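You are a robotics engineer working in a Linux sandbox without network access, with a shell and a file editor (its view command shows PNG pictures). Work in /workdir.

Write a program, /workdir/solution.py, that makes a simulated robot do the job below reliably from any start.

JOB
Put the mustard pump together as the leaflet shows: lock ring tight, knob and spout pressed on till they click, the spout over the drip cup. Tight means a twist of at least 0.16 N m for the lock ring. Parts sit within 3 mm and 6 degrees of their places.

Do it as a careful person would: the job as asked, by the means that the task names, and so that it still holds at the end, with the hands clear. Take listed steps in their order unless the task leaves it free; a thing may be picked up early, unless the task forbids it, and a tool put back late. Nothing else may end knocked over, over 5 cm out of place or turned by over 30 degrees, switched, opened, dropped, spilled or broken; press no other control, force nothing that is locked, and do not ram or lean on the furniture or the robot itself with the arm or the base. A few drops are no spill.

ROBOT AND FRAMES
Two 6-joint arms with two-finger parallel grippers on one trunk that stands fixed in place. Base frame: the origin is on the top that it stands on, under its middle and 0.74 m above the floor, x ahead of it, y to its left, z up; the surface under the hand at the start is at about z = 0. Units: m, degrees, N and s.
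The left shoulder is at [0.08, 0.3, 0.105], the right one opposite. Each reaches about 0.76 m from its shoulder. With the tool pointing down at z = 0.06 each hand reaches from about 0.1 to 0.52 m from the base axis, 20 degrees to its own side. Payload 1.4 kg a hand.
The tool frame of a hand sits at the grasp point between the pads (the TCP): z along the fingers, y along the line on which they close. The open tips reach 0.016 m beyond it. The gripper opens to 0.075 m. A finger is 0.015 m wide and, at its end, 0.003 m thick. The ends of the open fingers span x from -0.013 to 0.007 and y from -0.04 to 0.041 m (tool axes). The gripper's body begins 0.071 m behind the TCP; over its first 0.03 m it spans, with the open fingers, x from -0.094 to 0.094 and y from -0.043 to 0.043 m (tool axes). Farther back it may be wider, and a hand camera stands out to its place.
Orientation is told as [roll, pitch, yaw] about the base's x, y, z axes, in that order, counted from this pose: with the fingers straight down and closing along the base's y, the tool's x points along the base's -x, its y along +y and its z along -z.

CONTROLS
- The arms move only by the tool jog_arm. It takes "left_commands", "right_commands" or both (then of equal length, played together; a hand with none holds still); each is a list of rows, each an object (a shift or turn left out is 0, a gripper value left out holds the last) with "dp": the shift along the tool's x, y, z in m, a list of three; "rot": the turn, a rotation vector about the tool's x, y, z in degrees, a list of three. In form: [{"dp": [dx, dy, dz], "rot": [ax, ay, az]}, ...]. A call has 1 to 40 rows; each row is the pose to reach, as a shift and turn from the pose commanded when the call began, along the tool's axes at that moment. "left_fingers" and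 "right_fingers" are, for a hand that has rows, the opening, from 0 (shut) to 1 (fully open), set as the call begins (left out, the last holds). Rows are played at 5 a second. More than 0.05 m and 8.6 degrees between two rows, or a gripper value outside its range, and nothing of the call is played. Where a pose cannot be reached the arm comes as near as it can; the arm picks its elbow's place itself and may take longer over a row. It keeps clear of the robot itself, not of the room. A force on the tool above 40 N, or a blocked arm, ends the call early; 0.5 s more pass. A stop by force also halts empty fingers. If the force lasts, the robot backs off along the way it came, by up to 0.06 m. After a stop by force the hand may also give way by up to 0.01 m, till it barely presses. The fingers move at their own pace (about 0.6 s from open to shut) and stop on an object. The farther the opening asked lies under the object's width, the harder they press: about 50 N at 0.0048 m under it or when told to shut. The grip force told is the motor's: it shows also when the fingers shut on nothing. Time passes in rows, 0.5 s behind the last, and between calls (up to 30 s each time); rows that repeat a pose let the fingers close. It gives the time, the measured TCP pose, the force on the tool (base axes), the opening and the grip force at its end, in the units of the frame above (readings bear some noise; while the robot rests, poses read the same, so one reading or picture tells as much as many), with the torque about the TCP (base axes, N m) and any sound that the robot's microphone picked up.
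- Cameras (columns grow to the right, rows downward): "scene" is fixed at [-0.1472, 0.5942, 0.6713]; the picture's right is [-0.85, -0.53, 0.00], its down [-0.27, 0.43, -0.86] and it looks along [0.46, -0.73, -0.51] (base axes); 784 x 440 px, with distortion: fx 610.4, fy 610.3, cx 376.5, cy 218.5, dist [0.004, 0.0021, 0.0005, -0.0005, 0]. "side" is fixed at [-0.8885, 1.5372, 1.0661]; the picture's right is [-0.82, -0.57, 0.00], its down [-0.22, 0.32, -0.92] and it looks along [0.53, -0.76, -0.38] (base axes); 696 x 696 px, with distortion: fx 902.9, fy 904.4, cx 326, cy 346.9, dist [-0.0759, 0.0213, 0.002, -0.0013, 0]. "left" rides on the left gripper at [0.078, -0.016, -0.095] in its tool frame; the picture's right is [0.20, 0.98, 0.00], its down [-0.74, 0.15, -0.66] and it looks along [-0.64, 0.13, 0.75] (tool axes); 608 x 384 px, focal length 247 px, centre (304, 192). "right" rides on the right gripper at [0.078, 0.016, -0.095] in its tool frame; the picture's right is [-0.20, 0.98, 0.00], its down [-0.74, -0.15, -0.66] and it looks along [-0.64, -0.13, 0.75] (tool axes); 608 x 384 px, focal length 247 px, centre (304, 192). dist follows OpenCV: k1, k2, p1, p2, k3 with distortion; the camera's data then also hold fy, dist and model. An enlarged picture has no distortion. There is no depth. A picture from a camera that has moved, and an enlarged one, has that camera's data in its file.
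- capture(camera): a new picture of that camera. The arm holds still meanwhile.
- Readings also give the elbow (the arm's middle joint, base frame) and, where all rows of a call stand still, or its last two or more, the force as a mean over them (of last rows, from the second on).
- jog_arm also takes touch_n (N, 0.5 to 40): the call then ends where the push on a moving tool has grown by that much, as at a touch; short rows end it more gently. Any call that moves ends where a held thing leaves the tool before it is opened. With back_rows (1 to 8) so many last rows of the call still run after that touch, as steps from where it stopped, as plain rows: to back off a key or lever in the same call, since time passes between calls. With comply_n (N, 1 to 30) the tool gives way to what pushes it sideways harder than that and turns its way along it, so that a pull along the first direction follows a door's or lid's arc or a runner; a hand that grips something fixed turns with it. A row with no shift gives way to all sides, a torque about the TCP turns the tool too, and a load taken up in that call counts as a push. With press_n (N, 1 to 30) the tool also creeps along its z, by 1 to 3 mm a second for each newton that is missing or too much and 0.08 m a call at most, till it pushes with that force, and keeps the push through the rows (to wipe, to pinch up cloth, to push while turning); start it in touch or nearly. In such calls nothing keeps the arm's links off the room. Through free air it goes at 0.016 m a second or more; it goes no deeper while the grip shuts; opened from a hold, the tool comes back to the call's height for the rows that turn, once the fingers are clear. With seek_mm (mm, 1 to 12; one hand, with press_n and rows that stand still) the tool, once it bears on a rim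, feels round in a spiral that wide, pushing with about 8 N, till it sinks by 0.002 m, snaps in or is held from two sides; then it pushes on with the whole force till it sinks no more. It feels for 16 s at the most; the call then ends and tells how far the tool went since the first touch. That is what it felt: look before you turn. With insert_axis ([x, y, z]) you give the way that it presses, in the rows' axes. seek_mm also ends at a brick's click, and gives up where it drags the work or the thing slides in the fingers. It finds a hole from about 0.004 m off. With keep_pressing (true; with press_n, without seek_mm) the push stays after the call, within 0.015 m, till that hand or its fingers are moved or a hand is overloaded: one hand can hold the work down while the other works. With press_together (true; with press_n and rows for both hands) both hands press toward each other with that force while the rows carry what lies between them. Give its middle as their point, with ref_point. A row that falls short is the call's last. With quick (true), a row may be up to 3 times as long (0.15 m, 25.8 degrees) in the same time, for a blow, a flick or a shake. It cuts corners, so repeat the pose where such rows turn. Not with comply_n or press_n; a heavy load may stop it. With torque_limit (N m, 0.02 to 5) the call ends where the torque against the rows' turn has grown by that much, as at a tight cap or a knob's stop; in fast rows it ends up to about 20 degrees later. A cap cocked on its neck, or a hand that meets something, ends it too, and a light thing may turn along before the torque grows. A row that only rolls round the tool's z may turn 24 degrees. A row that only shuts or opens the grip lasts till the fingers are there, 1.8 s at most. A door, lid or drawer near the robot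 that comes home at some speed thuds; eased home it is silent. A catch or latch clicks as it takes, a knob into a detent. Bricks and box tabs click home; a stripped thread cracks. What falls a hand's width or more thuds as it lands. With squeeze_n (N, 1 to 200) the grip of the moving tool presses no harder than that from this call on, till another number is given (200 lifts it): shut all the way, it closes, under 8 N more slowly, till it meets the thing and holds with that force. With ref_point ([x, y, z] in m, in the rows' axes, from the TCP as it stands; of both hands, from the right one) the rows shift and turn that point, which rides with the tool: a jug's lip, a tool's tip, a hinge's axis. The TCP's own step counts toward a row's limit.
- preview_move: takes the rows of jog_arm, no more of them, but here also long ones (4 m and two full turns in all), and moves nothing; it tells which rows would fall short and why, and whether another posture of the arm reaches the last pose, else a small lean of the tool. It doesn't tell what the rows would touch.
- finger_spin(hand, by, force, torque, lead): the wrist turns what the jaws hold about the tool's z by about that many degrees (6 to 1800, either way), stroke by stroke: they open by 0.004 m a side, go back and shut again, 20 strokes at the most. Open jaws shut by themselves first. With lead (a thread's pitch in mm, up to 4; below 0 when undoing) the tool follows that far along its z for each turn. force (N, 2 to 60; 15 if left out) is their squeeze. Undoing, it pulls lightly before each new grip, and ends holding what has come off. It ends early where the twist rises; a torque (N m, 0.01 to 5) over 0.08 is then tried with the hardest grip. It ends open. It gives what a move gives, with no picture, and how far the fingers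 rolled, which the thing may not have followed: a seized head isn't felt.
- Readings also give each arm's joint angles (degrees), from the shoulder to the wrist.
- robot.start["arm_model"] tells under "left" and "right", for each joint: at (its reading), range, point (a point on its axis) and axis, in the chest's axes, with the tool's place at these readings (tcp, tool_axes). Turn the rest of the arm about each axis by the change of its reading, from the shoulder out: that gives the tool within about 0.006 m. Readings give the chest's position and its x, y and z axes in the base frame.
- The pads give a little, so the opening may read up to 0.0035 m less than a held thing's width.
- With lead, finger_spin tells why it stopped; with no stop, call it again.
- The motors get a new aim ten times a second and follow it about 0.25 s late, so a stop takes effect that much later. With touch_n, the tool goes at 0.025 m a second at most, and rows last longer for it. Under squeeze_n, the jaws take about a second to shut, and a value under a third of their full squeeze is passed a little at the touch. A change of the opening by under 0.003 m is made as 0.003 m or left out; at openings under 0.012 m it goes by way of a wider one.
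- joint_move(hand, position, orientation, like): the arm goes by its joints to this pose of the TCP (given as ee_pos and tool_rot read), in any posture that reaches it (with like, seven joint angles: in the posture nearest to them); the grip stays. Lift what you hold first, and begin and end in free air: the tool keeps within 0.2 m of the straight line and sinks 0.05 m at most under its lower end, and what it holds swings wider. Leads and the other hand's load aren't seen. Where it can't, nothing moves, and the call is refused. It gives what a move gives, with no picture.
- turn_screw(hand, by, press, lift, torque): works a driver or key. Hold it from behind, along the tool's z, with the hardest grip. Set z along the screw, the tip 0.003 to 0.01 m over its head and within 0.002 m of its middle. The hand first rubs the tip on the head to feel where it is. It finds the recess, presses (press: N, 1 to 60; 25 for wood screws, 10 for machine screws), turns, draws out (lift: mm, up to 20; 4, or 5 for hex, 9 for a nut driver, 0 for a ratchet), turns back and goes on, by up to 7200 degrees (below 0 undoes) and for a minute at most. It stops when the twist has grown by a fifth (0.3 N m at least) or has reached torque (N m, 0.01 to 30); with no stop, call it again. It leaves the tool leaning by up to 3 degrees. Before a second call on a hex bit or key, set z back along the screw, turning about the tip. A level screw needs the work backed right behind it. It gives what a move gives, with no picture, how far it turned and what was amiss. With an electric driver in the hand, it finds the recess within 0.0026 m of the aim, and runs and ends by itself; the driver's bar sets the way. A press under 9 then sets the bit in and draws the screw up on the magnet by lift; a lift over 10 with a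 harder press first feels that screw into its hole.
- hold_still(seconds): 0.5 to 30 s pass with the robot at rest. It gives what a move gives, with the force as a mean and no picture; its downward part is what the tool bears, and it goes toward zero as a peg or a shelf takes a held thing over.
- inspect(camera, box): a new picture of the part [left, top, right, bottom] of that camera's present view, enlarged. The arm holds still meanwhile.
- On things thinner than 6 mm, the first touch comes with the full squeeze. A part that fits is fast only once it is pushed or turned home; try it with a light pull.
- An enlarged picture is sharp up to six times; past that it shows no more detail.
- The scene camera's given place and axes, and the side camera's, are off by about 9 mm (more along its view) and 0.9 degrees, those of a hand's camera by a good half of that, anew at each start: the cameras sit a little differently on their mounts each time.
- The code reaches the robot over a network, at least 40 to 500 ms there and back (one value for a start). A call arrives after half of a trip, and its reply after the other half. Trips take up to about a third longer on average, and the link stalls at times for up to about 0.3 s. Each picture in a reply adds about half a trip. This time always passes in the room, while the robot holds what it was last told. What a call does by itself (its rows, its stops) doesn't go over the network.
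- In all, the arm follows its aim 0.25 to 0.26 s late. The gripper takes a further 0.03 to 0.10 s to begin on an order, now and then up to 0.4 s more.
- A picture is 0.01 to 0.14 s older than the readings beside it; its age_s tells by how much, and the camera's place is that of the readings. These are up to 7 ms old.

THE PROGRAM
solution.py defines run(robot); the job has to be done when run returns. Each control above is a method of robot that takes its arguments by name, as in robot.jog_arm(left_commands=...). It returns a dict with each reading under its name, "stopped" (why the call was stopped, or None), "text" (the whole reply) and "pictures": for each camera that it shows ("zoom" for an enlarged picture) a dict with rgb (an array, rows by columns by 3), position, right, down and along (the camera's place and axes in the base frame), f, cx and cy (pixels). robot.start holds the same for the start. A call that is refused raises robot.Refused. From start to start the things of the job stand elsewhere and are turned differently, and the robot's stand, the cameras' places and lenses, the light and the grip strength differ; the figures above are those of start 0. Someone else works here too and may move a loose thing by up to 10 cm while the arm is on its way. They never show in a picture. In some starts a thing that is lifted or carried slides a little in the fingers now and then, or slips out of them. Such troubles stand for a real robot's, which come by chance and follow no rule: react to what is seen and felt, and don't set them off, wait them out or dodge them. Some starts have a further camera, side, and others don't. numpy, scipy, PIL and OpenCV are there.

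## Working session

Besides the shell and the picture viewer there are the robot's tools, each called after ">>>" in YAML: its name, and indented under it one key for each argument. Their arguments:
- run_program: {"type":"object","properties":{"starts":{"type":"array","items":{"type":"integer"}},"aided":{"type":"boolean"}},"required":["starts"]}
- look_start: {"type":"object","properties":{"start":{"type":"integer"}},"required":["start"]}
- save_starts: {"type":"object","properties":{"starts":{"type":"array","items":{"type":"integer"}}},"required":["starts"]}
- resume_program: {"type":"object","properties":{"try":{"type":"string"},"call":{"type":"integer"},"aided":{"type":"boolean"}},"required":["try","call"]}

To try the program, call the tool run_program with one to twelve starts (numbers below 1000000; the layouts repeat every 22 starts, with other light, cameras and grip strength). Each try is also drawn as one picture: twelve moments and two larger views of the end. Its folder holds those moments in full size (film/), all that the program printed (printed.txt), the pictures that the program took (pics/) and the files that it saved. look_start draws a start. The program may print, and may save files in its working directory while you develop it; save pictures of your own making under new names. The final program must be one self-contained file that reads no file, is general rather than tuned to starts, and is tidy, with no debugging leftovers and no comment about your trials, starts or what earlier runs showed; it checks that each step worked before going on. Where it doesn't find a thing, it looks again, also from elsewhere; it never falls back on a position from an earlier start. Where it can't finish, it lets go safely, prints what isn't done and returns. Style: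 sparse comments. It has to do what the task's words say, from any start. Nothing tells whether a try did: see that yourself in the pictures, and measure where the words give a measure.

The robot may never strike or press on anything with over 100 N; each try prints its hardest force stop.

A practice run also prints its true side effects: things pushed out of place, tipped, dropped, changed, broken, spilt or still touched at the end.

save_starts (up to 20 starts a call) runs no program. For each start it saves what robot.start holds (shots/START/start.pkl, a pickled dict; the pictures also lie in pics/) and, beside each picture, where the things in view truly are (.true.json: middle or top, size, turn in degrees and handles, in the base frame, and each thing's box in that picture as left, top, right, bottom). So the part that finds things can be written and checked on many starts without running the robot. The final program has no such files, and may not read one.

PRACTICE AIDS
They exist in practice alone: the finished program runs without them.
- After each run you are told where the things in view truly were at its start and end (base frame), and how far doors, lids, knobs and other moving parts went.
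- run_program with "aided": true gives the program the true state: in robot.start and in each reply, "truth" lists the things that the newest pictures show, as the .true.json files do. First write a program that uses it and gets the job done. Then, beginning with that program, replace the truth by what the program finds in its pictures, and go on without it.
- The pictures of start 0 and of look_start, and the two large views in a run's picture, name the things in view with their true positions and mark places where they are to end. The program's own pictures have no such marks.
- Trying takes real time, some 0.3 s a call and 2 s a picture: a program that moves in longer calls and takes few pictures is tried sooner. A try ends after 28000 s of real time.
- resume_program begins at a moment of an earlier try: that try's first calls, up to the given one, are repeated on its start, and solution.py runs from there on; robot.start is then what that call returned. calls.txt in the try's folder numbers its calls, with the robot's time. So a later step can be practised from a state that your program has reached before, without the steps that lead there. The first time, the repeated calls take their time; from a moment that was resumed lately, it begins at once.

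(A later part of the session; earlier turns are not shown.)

```bash
cd /workdir; cat src/a_geom.py src/b_parts.py src/c_arm.py src/d_hand.py
```

```text
"""Puts the mustard pump together: cup, lid, barrel, ball, spring, plunger, lock ring, knob, spout.

The cameras and the arms' joints are calibrated on the drying board and the well. The parts are
found by colour and fitted by their outlines. Grips and paths are planned against a model of the room.
"""
import cv2
import numpy as np
from scipy.ndimage import gaussian_filter1d, maximum_filter, maximum_filter1d
from scipy.sparse.csgraph import shortest_path
from scipy.spatial import ConvexHull
from scipy.spatial.distance import cdist
from scipy.spatial.transform import Rotation

MM = 1e-3
DEG = np.pi / 180
EX, EY, EZ = np.eye(3)


class Failed(Exception):
    """A step did not work."""


# ---------------------------------------------------------------- poses

def unit(v):
    return v / (np.linalg.norm(v, axis=-1, keepdims=True) + 1e-12)


def length(v):
    return np.linalg.norm(v, axis=-1)


def pose(R=np.eye(3), p=(0, 0, 0)):
    R, p = np.asarray(R), np.asarray(p)
    T = np.zeros(np.broadcast_shapes(R.shape[:-2], p.shape[:-1]) + (4, 4))
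    T[..., :3, :3], T[..., :3, 3], T[..., 3, 3] = R, p, 1
    return T


def shift(p):
    return pose(p=p)


def turn(axis, angle):
    K = np.cross(np.eye(3), np.asarray(axis, float))
    a = np.asarray(angle, float)[..., None, None]
    return pose(np.eye(3) + np.sin(a) * K + (1 - np.cos(a)) * K @ K)


def inv(T):
    R = np.swapaxes(T[..., :3, :3], -1, -2)
    return pose(R, -(R @ T[..., :3, 3:])[..., 0])


def apply(T, X):
    return X @ np.swapaxes(T[..., :3, :3], -1, -2) + T[..., None, :3, 3]


def twist(v):
    v = np.array(v, float)
    return pose(Rotation.from_rotvec(v[..., 3:].reshape(-1, 3)).as_matrix().reshape(v.shape[:-1] + (3, 3)), v[..., :3])


def untwist(T):
    rotation = Rotation.from_matrix(T[..., :3, :3].reshape(-1, 3, 3)).as_rotvec()
    return np.concatenate([T[..., :3, 3], rotation.reshape(T.shape[:-2] + (3,))], -1)


def about(point, T):
    return shift(point) @ T @ shift(-np.asarray(point))


def swing(a, b):
    """The least rotation that takes direction a to direction b."""
    axis = np.cross(a, b)
    return turn(unit(axis) if length(axis) > 1e-9 else EX, np.arctan2(length(axis), a @ b))


def lean(T):
    return np.arccos(np.clip(T[..., 2, 2], -1, 1))


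def heading(T):
    return np.arctan2(T[..., 1, 0] - T[..., 0, 1], T[..., 0, 0] + T[..., 1, 1])


def wrap(a):
    return (a + np.pi) % (2 * np.pi) - np.pi


def spread(mm, deg, frame=np.eye(4), pivot=(0, 0, 0)):
    """Covariance of a pose in its own axes, from deviations along the axes in which it is `frame`.

    The turns are about pivot, a point in its own axes."""
    s = np.r_[np.ones(3) * mm * MM, np.ones(3) * deg * DEG]
    A = np.kron(np.eye(2), frame[:3, :3].T)
    A[:3, 3:] = np.cross(np.eye(3), np.array(pivot, float)) @ A[3:, 3:]
    return A @ np.diag(s ** 2) @ A.T


# ---------------------------------------------------------------- shapes

class Shape:
    """A rigid thing made of tubes and convex blocks, with its edges. Sizes are given in mm."""

    def __init__(self, opaque=True):
        self.tubes, self.blocks, self.rims, self.corners, self.opaque = [], [], [], [], opaque

    def rim(self, stuff, centre, tangent, radius, middle, half_arc, crease):
        """Samples of a rounded edge whose normals lie within half_arc of middle."""
        one = np.ones((len(centre), 1))
        self.rims.append(np.hstack([centre, tangent * one, middle * one,
                                    one * [radius, np.cos(half_arc), crease, STUFFS.index(stuff)]]))

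    def tube(self, stuff, r, z0, z1, bore=0, at=(0, 0, 0), axis=EZ, bevel=(0.1, 0.1), creases="", ends="bt", sides=True):
        T = shift(np.array(at) * MM) @ swing(EZ, unit(np.array(axis, float)))
        r, z0, z1, bore, low, high = np.array([r, z0, z1, bore, *bevel]) * MM
        self.tubes.append((inv(T), r, z0, z1, bore, max(low, high), stuff))
        self.corners.append(apply(T, np.array([[x, y, z] for x in (-r, r) for y in (-r, r) for z in (z0, z1)])))
        R = T[:3, :3]
        a = np.linspace(0, 2 * np.pi, int(np.clip(r / MM * 3, 24, 64)), endpoint=False)
        out, along = np.c_[np.cos(a), np.sin(a), 0 * a], np.c_[-np.sin(a), np.cos(a), 0 * a]
        for end, z, up, b in (("b", z0, -1, low), ("t", z1, 1, high)):
            if end in ends:
                self.rim(stuff, apply(T, out * (r - b) + EZ * (z - up * b)), along @ R.T, b,
                         unit(out + up * EZ) @ R.T, np.pi / 4, end in creases)
                if bore:
                    b = 0.1 * MM
                    self.rim(stuff, apply(T, out * (bore + b) + EZ * (z - up * b)), along @ R.T, b,
                             unit(up * EZ - out) @ R.T, np.pi / 4, end.upper() in creases)
        n = int((z1 - z0 - low - high) / (2 * MM) + 0.5)
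        if n > 0 and sides:
            z = np.linspace(z0 + low, z1 - high, 2 * n + 1)[1::2]
            self.rim(stuff, apply(T, np.outer(z, EZ)), R[:, 2], r, R[:, 0], np.pi, False)
        return self

    def ball(self, stuff, r, at):
        k = np.arange(20) + 0.5
        tangents = unit(np.c_[np.cos(2.4 * k), np.sin(2.4 * k), np.tan(np.arcsin(k / 20))])
        self.rim(stuff, np.tile(np.array(at) * MM, (20, 1)), tangents, r * MM, EZ, np.pi, False)
        return self.tube(stuff, r, -r, r, at=at, bevel=(r, r), ends="")

    def wire(self, stuff, points, r=0.01, outward=EZ, half_arc=np.pi):
        points = np.array(points, float) * MM
        self.rim(stuff, (points[1:] + points[:-1]) / 2, unit(np.diff(points, axis=0)), r * MM, outward, half_arc, False)
        self.corners.append(points)
        return self

    def block(self, stuff, points):
        points = np.array(points, float) * MM
        planes = np.unique(ConvexHull(points).equations.round(7), axis=0)
        self.blocks.append((planes, 0.0, stuff))
        self.corners.append(points)
        return self

    def box(self, stuff, lo, hi, bevel=0.4, upright=None, creases=False, step=3, edges=True, solid=True):
        """upright is the radius of the four standing edges, where it differs from bevel."""
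        lo, hi, b = np.array(lo) * MM, np.array(hi) * MM, bevel * MM
        u = b if upright is None else upright * MM
        if solid:
            self.blocks.append((np.vstack([np.c_[np.eye(3), -hi], np.c_[-np.eye(3), lo]]), max(b, u), stuff))
            self.corners.append(np.array([lo, hi]))
        for k in range(3 if edges else 0):
            rho, gap = (u, b) if k == 2 else (b, u)
            n = max(int((hi[k] - lo[k] - 2 * gap) / (step * MM)), 1)
            for si in (-1, 1):
                for sj in (-1, 1):
                    side = np.insert([si, sj], k, 0)
                    c = np.tile((lo + hi) / 2 + side * ((hi - lo) / 2 - rho), (n, 1))
                    c[:, k] = np.linspace(lo[k] + gap, hi[k] - gap, 2 * n + 1)[1::2]
                    self.rim(stuff, c, np.eye(3)[k], rho, unit(side), np.pi / 4, creases)
        return self

    def done(self):
        corners = np.vstack(self.corners)
        self.lo, self.hi = corners.min(0), corners.max(0)
        self.centre, self.radius = (self.lo + self.hi) / 2, length(self.hi - self.lo) / 2
        self.edges = np.vstack(self.rims) if self.rims else np.zeros((0, 13))
        return self

    def distances(self, X):
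        for T, r, z0, z1, bore, bevel, stuff in self.tubes:
            Y = X @ T[:3, :3].T + T[:3, 3]
            rho = np.hypot(Y[..., 0], Y[..., 1])
            a = np.maximum(rho - r, bore - rho) if bore else rho - r
            b = np.maximum(z0 - Y[..., 2], Y[..., 2] - z1)
            yield stuff, np.hypot(np.maximum(a, 0), np.maximum(b, 0)) + np.minimum(np.maximum(a, b), 0)
        for planes, bevel, stuff in self.blocks:
            d = X @ planes[:, :3].T + planes[:, 3]
            yield stuff, (length(np.maximum(d, 0)) + np.minimum(d.max(-1), 0) if bevel else d.max(-1))

    def distance(self, X):
        return np.min([d for stuff, d in self.distances(X)], axis=0)

    def hides(self, X, eye, grow=0.0):
        """Whether the shape lies between each point of X and the eye."""
        hidden = np.zeros(len(X), bool)
        ray = eye - X
        t = np.clip(((self.centre - X) * ray).sum(1) / (ray * ray).sum(1), 0, 1)
        near = length(X + t[:, None] * ray - self.centre) < self.radius + grow
        if not (near.any() and self.opaque):
            return hidden
        X, ray = X[near], ray[near]
        hit = np.zeros(len(X), bool)
        for planes, bevel, stuff in self.blocks:
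            d = planes[:, :3] @ X.T + planes[:, 3:] + 0.3 * bevel + 0.2 * MM - grow
            rate = planes[:, :3] @ ray.T + 1e-12
            t = -d / rate
            hit |= np.where(rate < 0, t, 0).max(0).clip(0) < np.where(rate > 0, t, 1).min(0).clip(None, 1)
        for T, r, z0, z1, bore, bevel, stuff in self.tubes:
            Y, v, m = apply(T, X), ray @ T[:3, :3].T + 1e-12, 0.3 * bevel + 0.2 * MM - grow
            ta, tb = (z0 + m - Y[:, 2]) / v[:, 2], (z1 - m - Y[:, 2]) / v[:, 2]
            vv = v[:, 0] ** 2 + v[:, 1] ** 2
            mid = -(Y[:, 0] * v[:, 0] + Y[:, 1] * v[:, 1]) / vv
            miss = Y[:, 0] ** 2 + Y[:, 1] ** 2 - mid ** 2 * vv
            half = np.sqrt(np.maximum((r - m) ** 2 - miss, 0) / vv)
            t0 = np.maximum(np.minimum(ta, tb), mid - half).clip(0)
            t1 = np.minimum(np.maximum(ta, tb), mid + half).clip(None, 1)
            inner = np.sqrt(np.maximum((bore + m) ** 2 - miss, 0) / vv) if bore else 0
            hit |= (t0 < t1) & ((t0 < mid - inner) | (t1 > mid + inner))
        hidden[near] = hit
        return hidden

    def outline(self, eye, most=400):
        """Points of the visible outline and creases, with their outward directions and their stuff."""
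        E = self.edges
        c, t, m, rho, arc = E[:, :3], E[:, 3:6], E[:, 6:9], E[:, 9:10], E[:, 10]
        v = eye - c
        v -= t * (v * t).sum(1, keepdims=True)
        s = np.minimum(rho / (length(v)[:, None] + 1e-9), 0.9)
        v = unit(v)
        side = np.cross(t, v)
        found = []
        for sign in (1, -1):
            n = sign * side * np.sqrt(1 - s * s) + v * s
            found.append(np.c_[c + rho * n, n, E[:, 12]][(n * m).sum(1) >= arc - 1e-9])
        crease = (E[:, 11] > 0) & ((m * v).sum(1) > 0.78)
        found.append(np.c_[c + rho * m, side, -np.ones(len(c))][crease])
        P = np.vstack(found)
        if len(P) > most:
            P = P[np.linspace(0, len(P) - 1, most).astype(int)]
        P = P[~self.hides(P[:, :3] + 0.3 * MM * P[:, 3:6] * (P[:, 6:] >= 0), eye)]
        return P[:, :3], P[:, 3:6], P[:, 6].astype(int)


class Cloud:
    """A thing made of balls: rows of centre and radius."""

    def __init__(self, balls):
        self.c, self.r = balls[:, :3], balls[:, 3]
        self.lo, self.hi = (self.c - self.r[:, None]).min(0), (self.c + self.r[:, None]).max(0)

    def distance(self, X):
        return (cdist(X, self.c) - self.r).min(1)

    def hides(self, X, eye, grow=0.0):
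        ray, c = X - eye, self.c - eye
        far = (ray * ray).sum(1)[:, None]
        along = ray @ c.T
        t = np.clip(along / far, 0, 1)
        return (t * t * far - 2 * t * along + (c * c).sum(1) < (self.r + grow) ** 2).any(1)


def moved(T, balls):
    X = apply(T, balls[:, :3])
    return np.concatenate([X, np.broadcast_to(balls[:, 3:], X.shape[:-1] + (1,))], -1)


def clearance(things, balls, limit=0.04):
    """For each set of balls, the least gap to the things, which are (shape, pose) pairs."""
    gap = np.full(len(balls), limit)
    middle = balls[:, ::4, :3].mean(1)
    extent = (length(balls[..., :3] - middle[:, None]) + balls[..., 3]).max(1) + limit
    beyond = lambda shape, Y: np.maximum(shape.lo - Y, Y - shape.hi).max(-1)
    for shape, T in things:
        sets = np.flatnonzero((beyond(shape, (middle - T[:3, 3]) @ T[:3, :3]) < extent) & (gap > -0.004))
        Y, r = (balls[sets, :, :3] - T[:3, 3]) @ T[:3, :3], balls[sets, :, 3]
        near = beyond(shape, Y) - r < gap[sets, None]
        if near.any():
            np.minimum.at(gap, sets[near.nonzero()[0]], shape.distance(Y[near]) - r[near])
    return gap


# ---------------------------------------------------------------- the things

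STUFFS = ["white", "black", "red", "yellow", "blue", "steel", "other"]
NECK, SOCKET = np.array([18, 0, 0]), np.array([-42, 0, 0])
BALL_STAND, SPRING_HOLDER, SPOUT_HOLDER = (-85, -115, 0), (15, 125, 0), (45, -170, 0)


def make_board():
    s = Shape().box("blue", (-150, -300, 0), (150, 300, 12), bevel=5.4, upright=5, step=8)
    for at, r, bore, top in (((-85, 125, 0), 19.8, 15.4, 37), (SPRING_HOLDER, 15.5, 11.3, 34), (BALL_STAND, 8, 0, 23.8),
                             (SPOUT_HOLDER, 11, 6.7, 27.7), ((95, -120, 0), 15.7, 11.5, 22)):
        s.tube("blue", r, 12, top, bore, at, creases="tT")
    return s.done()


def make_well():
    s = Shape().box("yellow", (-65, -55, 12), (65, 55, 130), bevel=3.5, upright=9, step=4)
    s.box("black", (-145, -65, 0), (75, 65, 12), bevel=5.6, step=5)
    return s.tube("black", 26.7, 12, 18, 22, (-105, 0, 0), creases="tT").done()


def make_lid():
    s = Shape().box("steel", (-67, -57, 8), (67, 57, 12), bevel=0.3, step=4)
    s.box("steel", (-59, -49, 0), (59, 49, 8), edges=False)
    s.tube("steel", 22, 12, 34, 17, NECK, creases="t")
    return s.tube("steel", 11.7, 12, 31, 8.8, SOCKET, creases="t").done()


def make_spring():
    a = np.linspace(-1.4, 11.7, 290)
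    z = np.interp(a, [-1.4, -0.4, 0, 10.7, 11.7], [1, 2, 4.7, 86.6, 88.7])
    s = Shape(opaque=False).wire("steel", np.c_[9.6 * np.cos(2 * np.pi * a), 9.6 * np.sin(2 * np.pi * a), z], 0.9)
    return s.tube("steel", 10.5, 0, 90, ends="", sides=False).done()


def make_knob():
    s = Shape().tube("red", 11, 0, 13, ends="b").tube("red", 21, 16, 25, creases="t")
    s.tube("red", 16.5, 25, 28, ends="t", sides=False).tube("red", 12, 25, 31, ends="t", sides=False)
    return s.tube("red", 14, 13, 16, ends="", sides=False).done()


def make_spout():
    s = Shape().tube("steel", 6.4, 0, 15, bevel=(1.5, 0.1), ends="b").tube("steel", 11, 15, 20, creases="tb")
    bends = np.array([(0, 0, 20), (0, 0, 56), (-3.5, 0, 66), (-14, 0, 70.3), (-50, 0, 70.3), (-59.5, 0, 66.5),
                      (-63, 0, 57), (-63, 0, 43.5)])
    for a, b in zip(bends, bends[1:]):
        s.tube("steel", 6.4, 0, length(b - a), at=a, axis=b - a, ends="t" * bool(b[2] < 50), creases="t")
    return s.done()


def slab(lo, hi):
    return Shape().box("other", lo, hi, edges=False).done()


BOARD, WELL = make_board(), make_well()
LEAFLET = Shape().block("other", [(x, y, z) for x, z in ((178, 0), (370, 270), (400, 0)) for y in (-250, 190)]).done()
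WALL = slab((385, -1500, 0), (900, 1500, 1500))
TABLE = slab((-500, -1500, -100), (1200, 1500, 0))


class Part:
    """A loose part, modelled as it sits in the pump, with z up from its lower end.

    seat is its place in the well's frame and entry how far above that it first meets the pump.
    holds lists the round stretches that may be gripped, as centre, axis, width and a cost."""

    def __init__(self, name, shape, seat, entry, holds, squeeze, weight, round=True, stands=True):
        self.name, self.shape, self.seat, self.entry = name, shape, shift(np.array(seat) * MM), entry * MM
        self.holds, self.squeeze, self.weight, self.round, self.stands = holds, squeeze, weight, round, stands
        edges = shape.edges[np.linspace(0, len(shape.edges) - 1, 70).astype(int)]
        self.balls = np.vstack([edges[:, [0, 1, 2, 9]], np.r_[shape.centre, 0.003]])


CUP = Part("drip cup", Shape().tube("white", 21, 0, 31.8, 17.2, creases="tT").done(),
           (-105, 0, 12), 6, [((0, 0, 24), EZ, 42, 0)], 20, 0.2)
LID = Part("lid", make_lid(), (0, 0, 122), 8, [(NECK + [0, 0, 28], EZ, 44, 0)], 200, 1.5, round=False)
BARREL = Part("barrel", Shape().tube("white", 15, 0, 120, bevel=(1.5, 0.1), ends="b")
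              .tube("white", 21, 120, 128, 13.7, creases="t").done(),
              NECK + [0, 0, 36], 120, [((0, 0, 124), EZ, 42, 0), ((0, 0, 85), EZ, 30, 2)], 200, 0.6)
BALL = Part("ball", Shape().ball("black", 7, (0, 0, 7)).done(), NECK + [0, 0, 42], 122, [((0, 0, 7), EZ, 14, 0)],
            12, 0.1, stands=False)
SPRING = Part("spring", make_spring(), NECK + [0, 0, 52], 112, [((0, 0, 76), EZ, 21, 0)], 20, 0.1, stands=False)
PLUNGER = Part("plunger", Shape().tube("black", 11.1, 0, 24, bevel=(1.8, 0.1), creases="t")
               .tube("steel", 6, 24, 80, bevel=(0.1, 1.6), ends="t").done(),
               NECK + [0, 0, 140], 24, [((0, 0, 62), EZ, 12, 0), ((0, 0, 13), EZ, 22, 0)], 200, 0.4)
RING = Part("lock ring", Shape().tube("black", 28, 0, 23, 6.4, creases="tT").done(),
            NECK + [0, 0, 144], 76, [((0, 0, 17), EZ, 56, 0)], 200, 0.3)
KNOB = Part("knob", make_knob(), NECK + [0, 0, 205], 15, [((0, 0, 21), EZ, 42, 0), ((0, 0, 6), EZ, 22, 1)], 200, 0.2)
SPOUT = Part("spout", make_spout(), SOCKET + [0, 0, 138], 15, [((0, 0, 44), EZ, 13, 0), ((-33, 0, 70.3), EX, 13, 6)],
             200, 0.5, round=False, stands=False)
PARTS = [CUP, LID, BARREL, BALL, SPRING, PLUNGER, RING, KNOB, SPOUT]


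# ---------------------------------------------------------------- the arms

SIDE = {"left": 1, "right": -1}
DOWN = pose(np.diag([-1.0, 1, -1]))
UPPER_ARM, FOREARM, ELBOW_KINK = 0.264, np.hypot(0.245, 0.06), np.arctan2(0.06, 0.245)
WRIST = np.array([-0.044, 0, -0.1662])
LIMITS = np.array([[-148, -88, 2, -88, 2, -118], [173, 118, 175, 88, 178, 118]]) * DEG


def links(hand, q):
    """The frames at the shoulder, the elbow, the two wrist joints and the tool."""
    s, q = SIDE[hand], np.moveaxis(q, -1, 0)
    shoulder = shift([0.06, 0.3 * s, 0.105]) @ turn(EZ, -s * q[0]) @ shift([0.02, 0, 0]) @ turn(EY, q[1])
    elbow = shoulder @ shift([0, 0, UPPER_ARM]) @ turn(EY, q[2] - np.pi / 2)
    pitch = elbow @ shift([0.245, 0, 0.06]) @ turn(EY, q[3] - np.pi / 2)
    yaw = pitch @ shift([0, 0, -0.074]) @ turn(EX, s * (q[4] - np.pi / 2))
    return shoulder, elbow, pitch, yaw, yaw @ turn(EZ, s * q[5]) @ DOWN @ shift(-WRIST)


def forward(hand, q):
    return links(hand, q)[-1]


def inverse(hand, T):
    """Joint angles for tool poses, and how much reach is left."""
    s = SIDE[hand]
    x, y, z = (T[..., :3, k] for k in range(3))
    W = T[..., :3, :3] @ WRIST + T[..., :3, 3] - [0.06, 0.3 * s, 0.105]
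    az = np.arctan2(W[..., 1], W[..., 0])
    c, n = np.cos(az), np.sin(az)
    tilt = np.arctan2(z[..., 0] * c + z[..., 1] * n, -z[..., 2])
    axis = np.stack([c * np.cos(tilt), n * np.cos(tilt), np.sin(tilt)], -1)
    r = np.hypot(W[..., 0], W[..., 1]) - 0.02 - 0.074 * np.sin(tilt)
    h = W[..., 2] + 0.074 * np.cos(tilt)
    d = np.hypot(r, h)
    q1 = np.arctan2(r, h) - np.arccos(np.clip((UPPER_ARM ** 2 + d * d - FOREARM ** 2) / (2 * UPPER_ARM * d), -1, 1))
    q2 = np.arccos(np.clip((d * d - UPPER_ARM ** 2 - FOREARM ** 2) / (2 * UPPER_ARM * FOREARM), -1, 1)) + ELBOW_KINK
    q4 = np.pi / 2 + s * np.arcsin(np.clip(z[..., 1] * c - z[..., 0] * n, -1, 1))
    q5 = s * np.arctan2(-(y * axis).sum(-1), -(x * axis).sum(-1))
    return np.stack([-s * az, q1, q2, np.pi - tilt - q1 - q2, q4, q5], -1), UPPER_ARM + FOREARM - d


def jacobian(hand, q, point=np.zeros(3)):
    """How a point of the tool and the tool's axes move with each joint, in base axes."""
    T = forward(hand, q + np.vstack([np.zeros(6), np.eye(6) * 1e-5]))
    X = T[:, :3, :3] @ point + T[:, :3, 3]
    w = Rotation.from_matrix(T[1:, :3, :3] @ T[0, :3, :3].T).as_rotvec()
    return np.hstack([X[1:] - X[0], w]).T / 1e-5


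def finger_thickness(z):
    return np.interp(z, [-70, -48, -13, 16], [24, 21, 6.4, 2.5])


def finger_back(z):
    return np.interp(z, [-70, -62, -52, -30, 13, 16], [-95, -95, -65, -44, -10, -7])


def make_finger(side):
    s = Shape()
    for lo, hi in ((-13, 16), (-48, -13), (-70, -48)):
        s.block("other", [(x, side * y, z) for z in (lo, hi) for x in (6.5, finger_back(z))
                          for y in (0, finger_thickness(z))])
    return s.done()


def make_open_fingers():
    """The lines of the open fingers that a hand's camera sees against the room."""
    s = Shape()
    corners = np.array([(4.7, 0, 15.8), (6.2, 1.85, 14), (6.6, 6.4, -13), (7, 20.7, -48), (-7, -0.5, 14.2), (-43.7, 1, -30)])
    for side in (1, -1):
        V = (corners + [0, 37.5, 0]) * [1, side, 1]
        for a, b, outward, n in ((1, 2, side * EY, 14), (2, 3, side * EY, 16), (4, 5, -EX, 20), (0, 1, EZ, 3),
                                 (0, 4, unit(EZ - side * EY), 5)):
            s.wire("black", np.linspace(V[a], V[b], n + 1), outward=outward, half_arc=np.pi / 2)
    return s.done()


def finger_points():
    """Points on one finger: x, y from its pad, z, and the room that each should keep."""
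    out = []
    for z in (16, 12, 7, 1, -6, -14, -23, -33, -44, -55, -66):
        for x in np.linspace(6, finger_back(z), int((6 - finger_back(z)) / (6 + (16 - z) * 0.16)) + 2):
            out += [(x, y, z, 0.3 + (16 - z) * 0.05) for y in (0, finger_thickness(z))]
    return np.array(out) * MM


FINGERS = {side: make_finger(side) for side in (1, -1)}
OPEN_FINGERS, FINGER_POINTS = make_open_fingers(), finger_points()
PALM = slab((-95, -46, -92), (7, 46, -66))
BODY_BALLS = np.array(
    [(x, y, -79, 18) for x in (-84, -58, -32, -6) for y in (-33, -11, 11, 33)]
    + [(-82, 0, -102, 22)] + [(-44, 0, z, 38) for z in (-110, -140, -170)]
    + [(x, 0, -119 + 0.1 * x, 14) for x in (0, 20, 40, 60)] + [(85, 0, -105, 24)], float) * MM
ROUGH_FINGER = np.array([(0, 1, 9, 10), (-7, 3, -6, 15), (-4, 7, -28, 15), (-27, 5, -26, 15), (-8, 10, -52, 20),
                         (-36, 10, -50, 20), (-62, 10, -62, 18)], float) * MM
BASE = Shape().box("other", (-50, -100, 0), (50, 100, 15), edges=False).tube("other", 55, 0, 140, ends="").done()
MAST = Shape().tube("other", 52, 0, 70, ends="").tube("other", 35, 0, 700, axis=(-0.3, 0, 1), ends="").done()
FIXTURES = [(TABLE, np.eye(4)), (MAST, np.eye(4)), (BASE, shift([0.06, 0.3, 0])), (BASE, shift([0.06, -0.3, 0]))]


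def finger_balls(gap, fine=True):
    one = (FINGER_POINTS if fine else ROUGH_FINGER) + [0, gap / 2, 0, 0]
    return np.vstack([one, one * [1, -1, 1, 1]])


def hand_balls(hand, gap, fine=True):
    body = BODY_BALLS.copy()
    body[-5:, 1] = -SIDE[hand] * np.linspace(0.004, 0.017, 5)
    return np.vstack([finger_balls(gap, fine), body])


def arm_balls(hand, q):
    shoulder, elbow, pitch, yaw, tool = links(hand, q)
    return np.concatenate([
        moved(shoulder, np.array([[0, 0, 0.14, 0.05], [0, 0, 0.2, 0.055], [0, 0, 0.26, 0.06]])),
        moved(elbow, np.array([[x, 0, 0.06, r] for x, r in ((0.03, 0.06), (0.09, 0.05), (0.15, 0.045), (0.2, 0.045))])),
        moved(pitch, np.array([[0, 0, 0, 0.052], [0.05, 0, -0.074, 0.045], [0.075, 0, -0.074, 0.045]]))], -2)
```

```bash
cd /workdir; cat src/e_see.py src/f_belief.py
```

```text
# ---------------------------------------------------------------- pictures

BOARD_COLOUR = np.array([-0.45, -0.25, 0.22])


def ramp(x, a, b):
    return np.clip((x - a) / (b - a), 0, 1)


def likeness(F, stuff):
    """How much balanced colours (log brightness, red/green, blue/green) look like a stuff."""
    L, a, b = F[..., 0], F[..., 1], F[..., 2]
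    if stuff == "yellow":
        return ramp(b, -0.35, -0.6) * ramp(a, 0.75, 0.55)
    if stuff == "red":
        return ramp(a, 0.3, 0.55) * ramp(b, -0.45, -0.25)
    if stuff == "blue":
        return ramp(b - a, 0.12, 0.3)
    if stuff == "black":
        return ramp(L, -0.45, -0.8) * ramp(np.hypot(a, b), 0.35, 0.2)
    if stuff == "white":
        return ramp(L, -0.8, -0.5) * ramp(np.hypot(a, b), 0.25, 0.15)
    return np.ones_like(L)


class Picture:
    def __init__(self, data, T=None, blockers=()):
        axes = np.array([data["right"], data["down"], data["along"]], float).T
        self.told = pose(Rotation.from_matrix(axes).as_matrix(), np.array(data["position"], float))
        self.T = self.told if T is None else T
        self.f, self.c = data["f"], np.array([data["cx"], data["cy"]]) - 0.5
        self.size = np.array(data["rgb"].shape[1::-1])
        self.blockers, self.data = list(blockers), data
        self.levels = [data["rgb"].astype(np.float32)]
        for _ in range(3):
            self.levels.append(cv2.pyrDown(self.levels[-1]))
        self.grey = np.array([5.0, 0.08, -0.08], np.float32)

    def project(self, X):
        Y = apply(inv(self.T), X.reshape(-1, 3)).reshape(X.shape)
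        z = np.maximum(Y[..., 2], 1e-3)
        return Y[..., :2] / z[..., None] * self.f + self.c, z

    def inside(self, u, border=2):
        return ((u > border) & (u < self.size - 1 - border)).all(-1)

    def sees(self, X, things=()):
        ok = self.inside(self.project(X)[0])
        for shape, T, grow in [(s, self.T @ B, 2 * MM) for s, B in self.blockers] + [(s, T, 0.5 * MM) for s, T in things]:
            if ok.any():
                B = inv(T)
                ok[ok] = ~shape.hides(apply(B, X[ok]), apply(B, self.T[None, :3, 3])[0], grow)
        return ok

    def rgb_at(self, u, level=0):
        flat = (u.reshape(-1, 2) / 2 ** level).astype(np.float32)
        grid = np.resize(flat, (len(flat) // 1000 + 1, 1000, 2)) if len(flat) else np.zeros((1, 1, 2), np.float32)
        out = cv2.remap(self.levels[level], grid, None, cv2.INTER_LINEAR, borderMode=cv2.BORDER_REPLICATE)
        return out.reshape(-1, 3)[:len(flat)].reshape(u.shape[:-1] + (3,))

    def colour(self, rgb):
        c = np.log(rgb + 10)
        return np.stack([c.mean(-1), c[..., 0] - c[..., 1], c[..., 2] - c[..., 1]], -1) - self.grey

    def scan(self, u, n, stuff, reach):
        """Edge strength along the normals n through u. Gives strengths, their offsets and the step."""
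        step = max(1.0, reach / 20)
        level = int(np.clip(np.log2(step) + 0.3, 0, 3))
        half = int(reach / step) + 4
        s = np.arange(-half, half + 1) * step
        line = u[:, None] + n[:, None] * s[:, None]
        side = n[:, None, ::-1] * [1.5 * step, -1.5 * step]
        taps = [gaussian_filter1d(self.rgb_at(line + k * side, level), 0.6, axis=1) for k in (-1, 0, 1)]
        mean = sum(taps) / 3
        scale = gaussian_filter1d(mean, 2, axis=1) + 15
        weigh = lambda d: np.hypot(length(d / scale), 2 * length(d / scale - (d / scale).mean(-1, keepdims=True)))
        g = weigh(np.gradient(mean, axis=1))
        across = np.maximum(g - 0.7 * weigh((taps[2] - taps[0]) / 3) - 0.008, 0)
        before, after = np.roll(g, 1, 1), np.roll(g, -1, 1)
        strength = across / (across + 0.04) * (g >= before) * (g > after) * self.inside(line)
        strength[:, :3] = strength[:, -3:] = 0
        inner = self.colour(np.roll(mean, 2, 1))
        for k in np.unique(stuff[stuff >= 0]):
            strength[stuff == k] *= 0.1 + 0.9 * likeness(inner[stuff == k], STUFFS[k])
        fine = np.clip(0.5 * (before - after) / (before - 2 * g + after - 1e-9), -0.5, 0.5)
        return strength, s + fine * step, step


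def outline_in(pic, shape, T, things, most):
    """A shape's outline in a picture: pixels, normals, stuff, and the normal shift per twist of the shape."""
    B = inv(T) @ pic.T
    X, N, stuff = shape.outline(B[:3, 3], most)
    ok = pic.sees(apply(T, X), things)
    X, N, stuff = X[ok], N[ok], stuff[ok]
    Y = (X - B[:3, 3]) @ B[:3, :3]
    n = unit((N @ B[:3, :3])[:, :2])
    plane = np.c_[n, -(n * Y[:, :2]).sum(1) / Y[:, 2]] * pic.f / Y[:, 2:] @ B[:3, :3].T
    return Y[:, :2] / Y[:, 2:] * pic.f + pic.c, n, stuff, np.c_[plane, np.cross(X, plane)]


class Fit:
    def __init__(self, T, info, score, count):
        self.T, self.info, self.score, self.count = T, info, score, count


def search_pose(shape, T, pics, cov, things, rng):
    """The twist within cov under which the outline meets the most edges."""
    rows = []
    for pic in pics:
        u, n, stuff, J = outline_in(pic, shape, T, things, max(500 // len(pics), 120))
        if len(u) > 5:
            reach = np.clip(3 * np.sqrt(np.percentile(((J @ cov) * J).sum(1), 80)), 4, 200)
            strength, s, step = pic.scan(u, n, stuff, reach)
            rows.append((strength, J / step))
    if not rows:
        return np.zeros(6)
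    width = max(r[0].shape[1] for r in rows) + 2
    E = np.vstack([np.pad(e, ((0, 0), ((width - e.shape[1]) // 2,) * 2)) for e, J in rows]).astype(np.float32)
    J = np.vstack([J for e, J in rows])
    root = np.linalg.cholesky(cov + 1e-14 * np.eye(6))
    J, base = (J @ root).astype(np.float32), np.arange(len(E))[:, None] * width
    offsets = np.abs(np.arange(width)[:, None] - np.arange(width))
    z = rng.normal(size=(2500, 6)) * 1.1
    for blur in (2.5, 1.8, 1.3, 1.0, 0.8):
        table = (E[:, None, :] * np.exp(-0.5 * (offsets / blur) ** 2).astype(np.float32)).max(2).ravel()
        at = np.clip(J @ z.T.astype(np.float32) + width / 2, 0, width - 1).astype(np.int32)
        score = table[base + at].mean(0) - 0.004 * (z * z).sum(1)
        best = z[np.argsort(-score)[:30]]
        jitter = np.linalg.cholesky(np.linalg.inv(J.T @ J / len(J) / (0.35 * blur) ** 2 + np.eye(6) * 8))
        z = np.vstack([best, np.repeat(best, 30, 0) + rng.normal(size=(900, 6)) @ jitter.T])
    return root @ best[0]


def fit_pose(shape, T0, pics, cov, things=(), start=None, searches=2, slack=0.3 * MM):
    """Fits a shape's outline to the edges in the pictures. T0 and cov are what is known beforehand."""
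    T, rng = T0 if start is None else start, np.random.default_rng(0)
    for k in range(searches):
        T = T @ twist(search_pose(shape, T, pics, cov * 0.12 ** k, things, rng))
    prior = np.linalg.inv(cov + 1e-14 * np.eye(6))
    info, score, count = np.zeros((6, 6)), 0.0, 0
    for wide in (2.5, 1.5, 1.0):
        rows = []
        for pic in pics:
            u, n, stuff, J = outline_in(pic, shape, T, things, 500)
            if len(u) > 5:
                tol = np.hypot(0.6, slack * np.median(length(J[:, :3])))
                strength, s, step = pic.scan(u, n, stuff, 3 * tol * wide)
                k = (strength * np.exp(-0.5 * (s / tol / wide / 1.5) ** 2)).argmax(1)[:, None]
                rows.append((J / tol, np.take_along_axis(s, k, 1)[:, 0] / tol, np.take_along_axis(strength, k, 1)[:, 0]))
        if not rows:
            return Fit(T0, np.zeros((6, 6)), 0.0, 0)
        J, e, strength = (np.concatenate(x) for x in zip(*rows))
        d, off = np.zeros(6), untwist(inv(T0) @ T)
        for _ in range(5):
            w = strength / (1 + ((e - J @ d) / wide) ** 2) ** 2 * min(0.5, 40 * len(rows) / len(e))
            info = (J.T * w) @ J
            d = np.linalg.solve(info + prior, (J.T * w) @ e - prior @ off)
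        T = T @ twist(d)
        score, count = np.mean(np.minimum(strength * 1.6, 1) * np.exp(-0.5 * (e - J @ d) ** 2)), len(e)
    return Fit(T, info, score, count)


# ---------------------------------------------------------------- what is known

JOINT_OFFSETS = np.array([0.7, 0.9, 1.2, 2.2, 2.2, 2.2]) * DEG
JOINT_PLAY = np.array([0.08, 0.12, 0.12, 0.2, 0.25, 0.4]) * DEG


class Belief:
    """A joint Gaussian estimate of frames that hang on one another: hands, cameras and things."""

    def __init__(self):
        self.frames, self.slots, self.q = {}, {}, {}
        self.x, self.P = np.zeros(0), np.zeros((0, 0))

    def __contains__(self, name):
        return name in self.frames

    def renew(self, key, cov, keep=0.0):
        if key not in self.slots:
            self.slots[key] = slice(len(self.x), len(self.x) + 6)
            self.x, self.P = np.pad(self.x, (0, 6)), np.pad(self.P, (0, 6))
        i = self.slots[key]
        self.x[i] *= keep
        self.P[i] *= keep
        self.P[:, i] *= keep
        self.P[i, i] += cov

    def put(self, name, parent, T, cov):
        """Hangs a frame, whose pose in the room is T, on a parent."""
        self.frames[name] = parent, inv(self.pose(parent)) @ T
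        self.renew(name, cov)

    def set_joints(self, hand, q):
        if hand not in self.q:
            self.renew(hand, np.diag(JOINT_OFFSETS ** 2))
        change = np.abs(q - self.q.get(hand, np.inf)).max()
        if change > 0.3 * DEG:
            keep = 0.85 * np.exp(-change / (25 * DEG))
            self.renew((hand, "play"), np.diag(JOINT_PLAY ** 2) * (1 - keep ** 2), keep)
        self.q[hand] = q

    def joint_error(self, hand, x=None):
        x = self.x if x is None else x
        return x[..., self.slots[hand]] + x[..., self.slots[hand, "play"]]

    def pose(self, name, x=None):
        x = self.x if x is None else x
        if name is None:
            return np.eye(4)
        if name in SIDE:
            return forward(name, self.q[name] + self.joint_error(name, x))
        parent, base = self.frames[name]
        return self.pose(parent, x) @ base @ twist(x[..., self.slots[name]])

    def relation(self, a, b):
        """The pose of b in a's frame, and how it changes with the state."""
        X = self.x + np.eye(len(self.x) + 1, len(self.x), -1) * 1e-6
        T = inv(self.pose(a, X)) @ self.pose(b, X)
        return T[0], untwist(inv(T[0]) @ T[1:]).T / 1e-6

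    def doubt(self, a, b):
        A = self.relation(a, b)[1]
        return A @ self.P @ A.T + 1e-12 * np.eye(6)

    def absorb(self, camera, name, T, info):
        """Takes in that a thing was fitted at T in a camera's frame."""
        x0 = self.x.copy()
        for _ in range(3):
            now, A = self.relation(camera, name)
            PA = self.P @ A.T
            S = A @ PA + 1e-12 * np.eye(6)
            self.x = x0 + PA @ np.linalg.solve(S, untwist(inv(now) @ T) + A @ (self.x - x0))
        self.P -= PA @ np.linalg.solve(np.eye(6) + info @ S, info) @ PA.T
        self.P = (self.P + self.P.T) / 2
```

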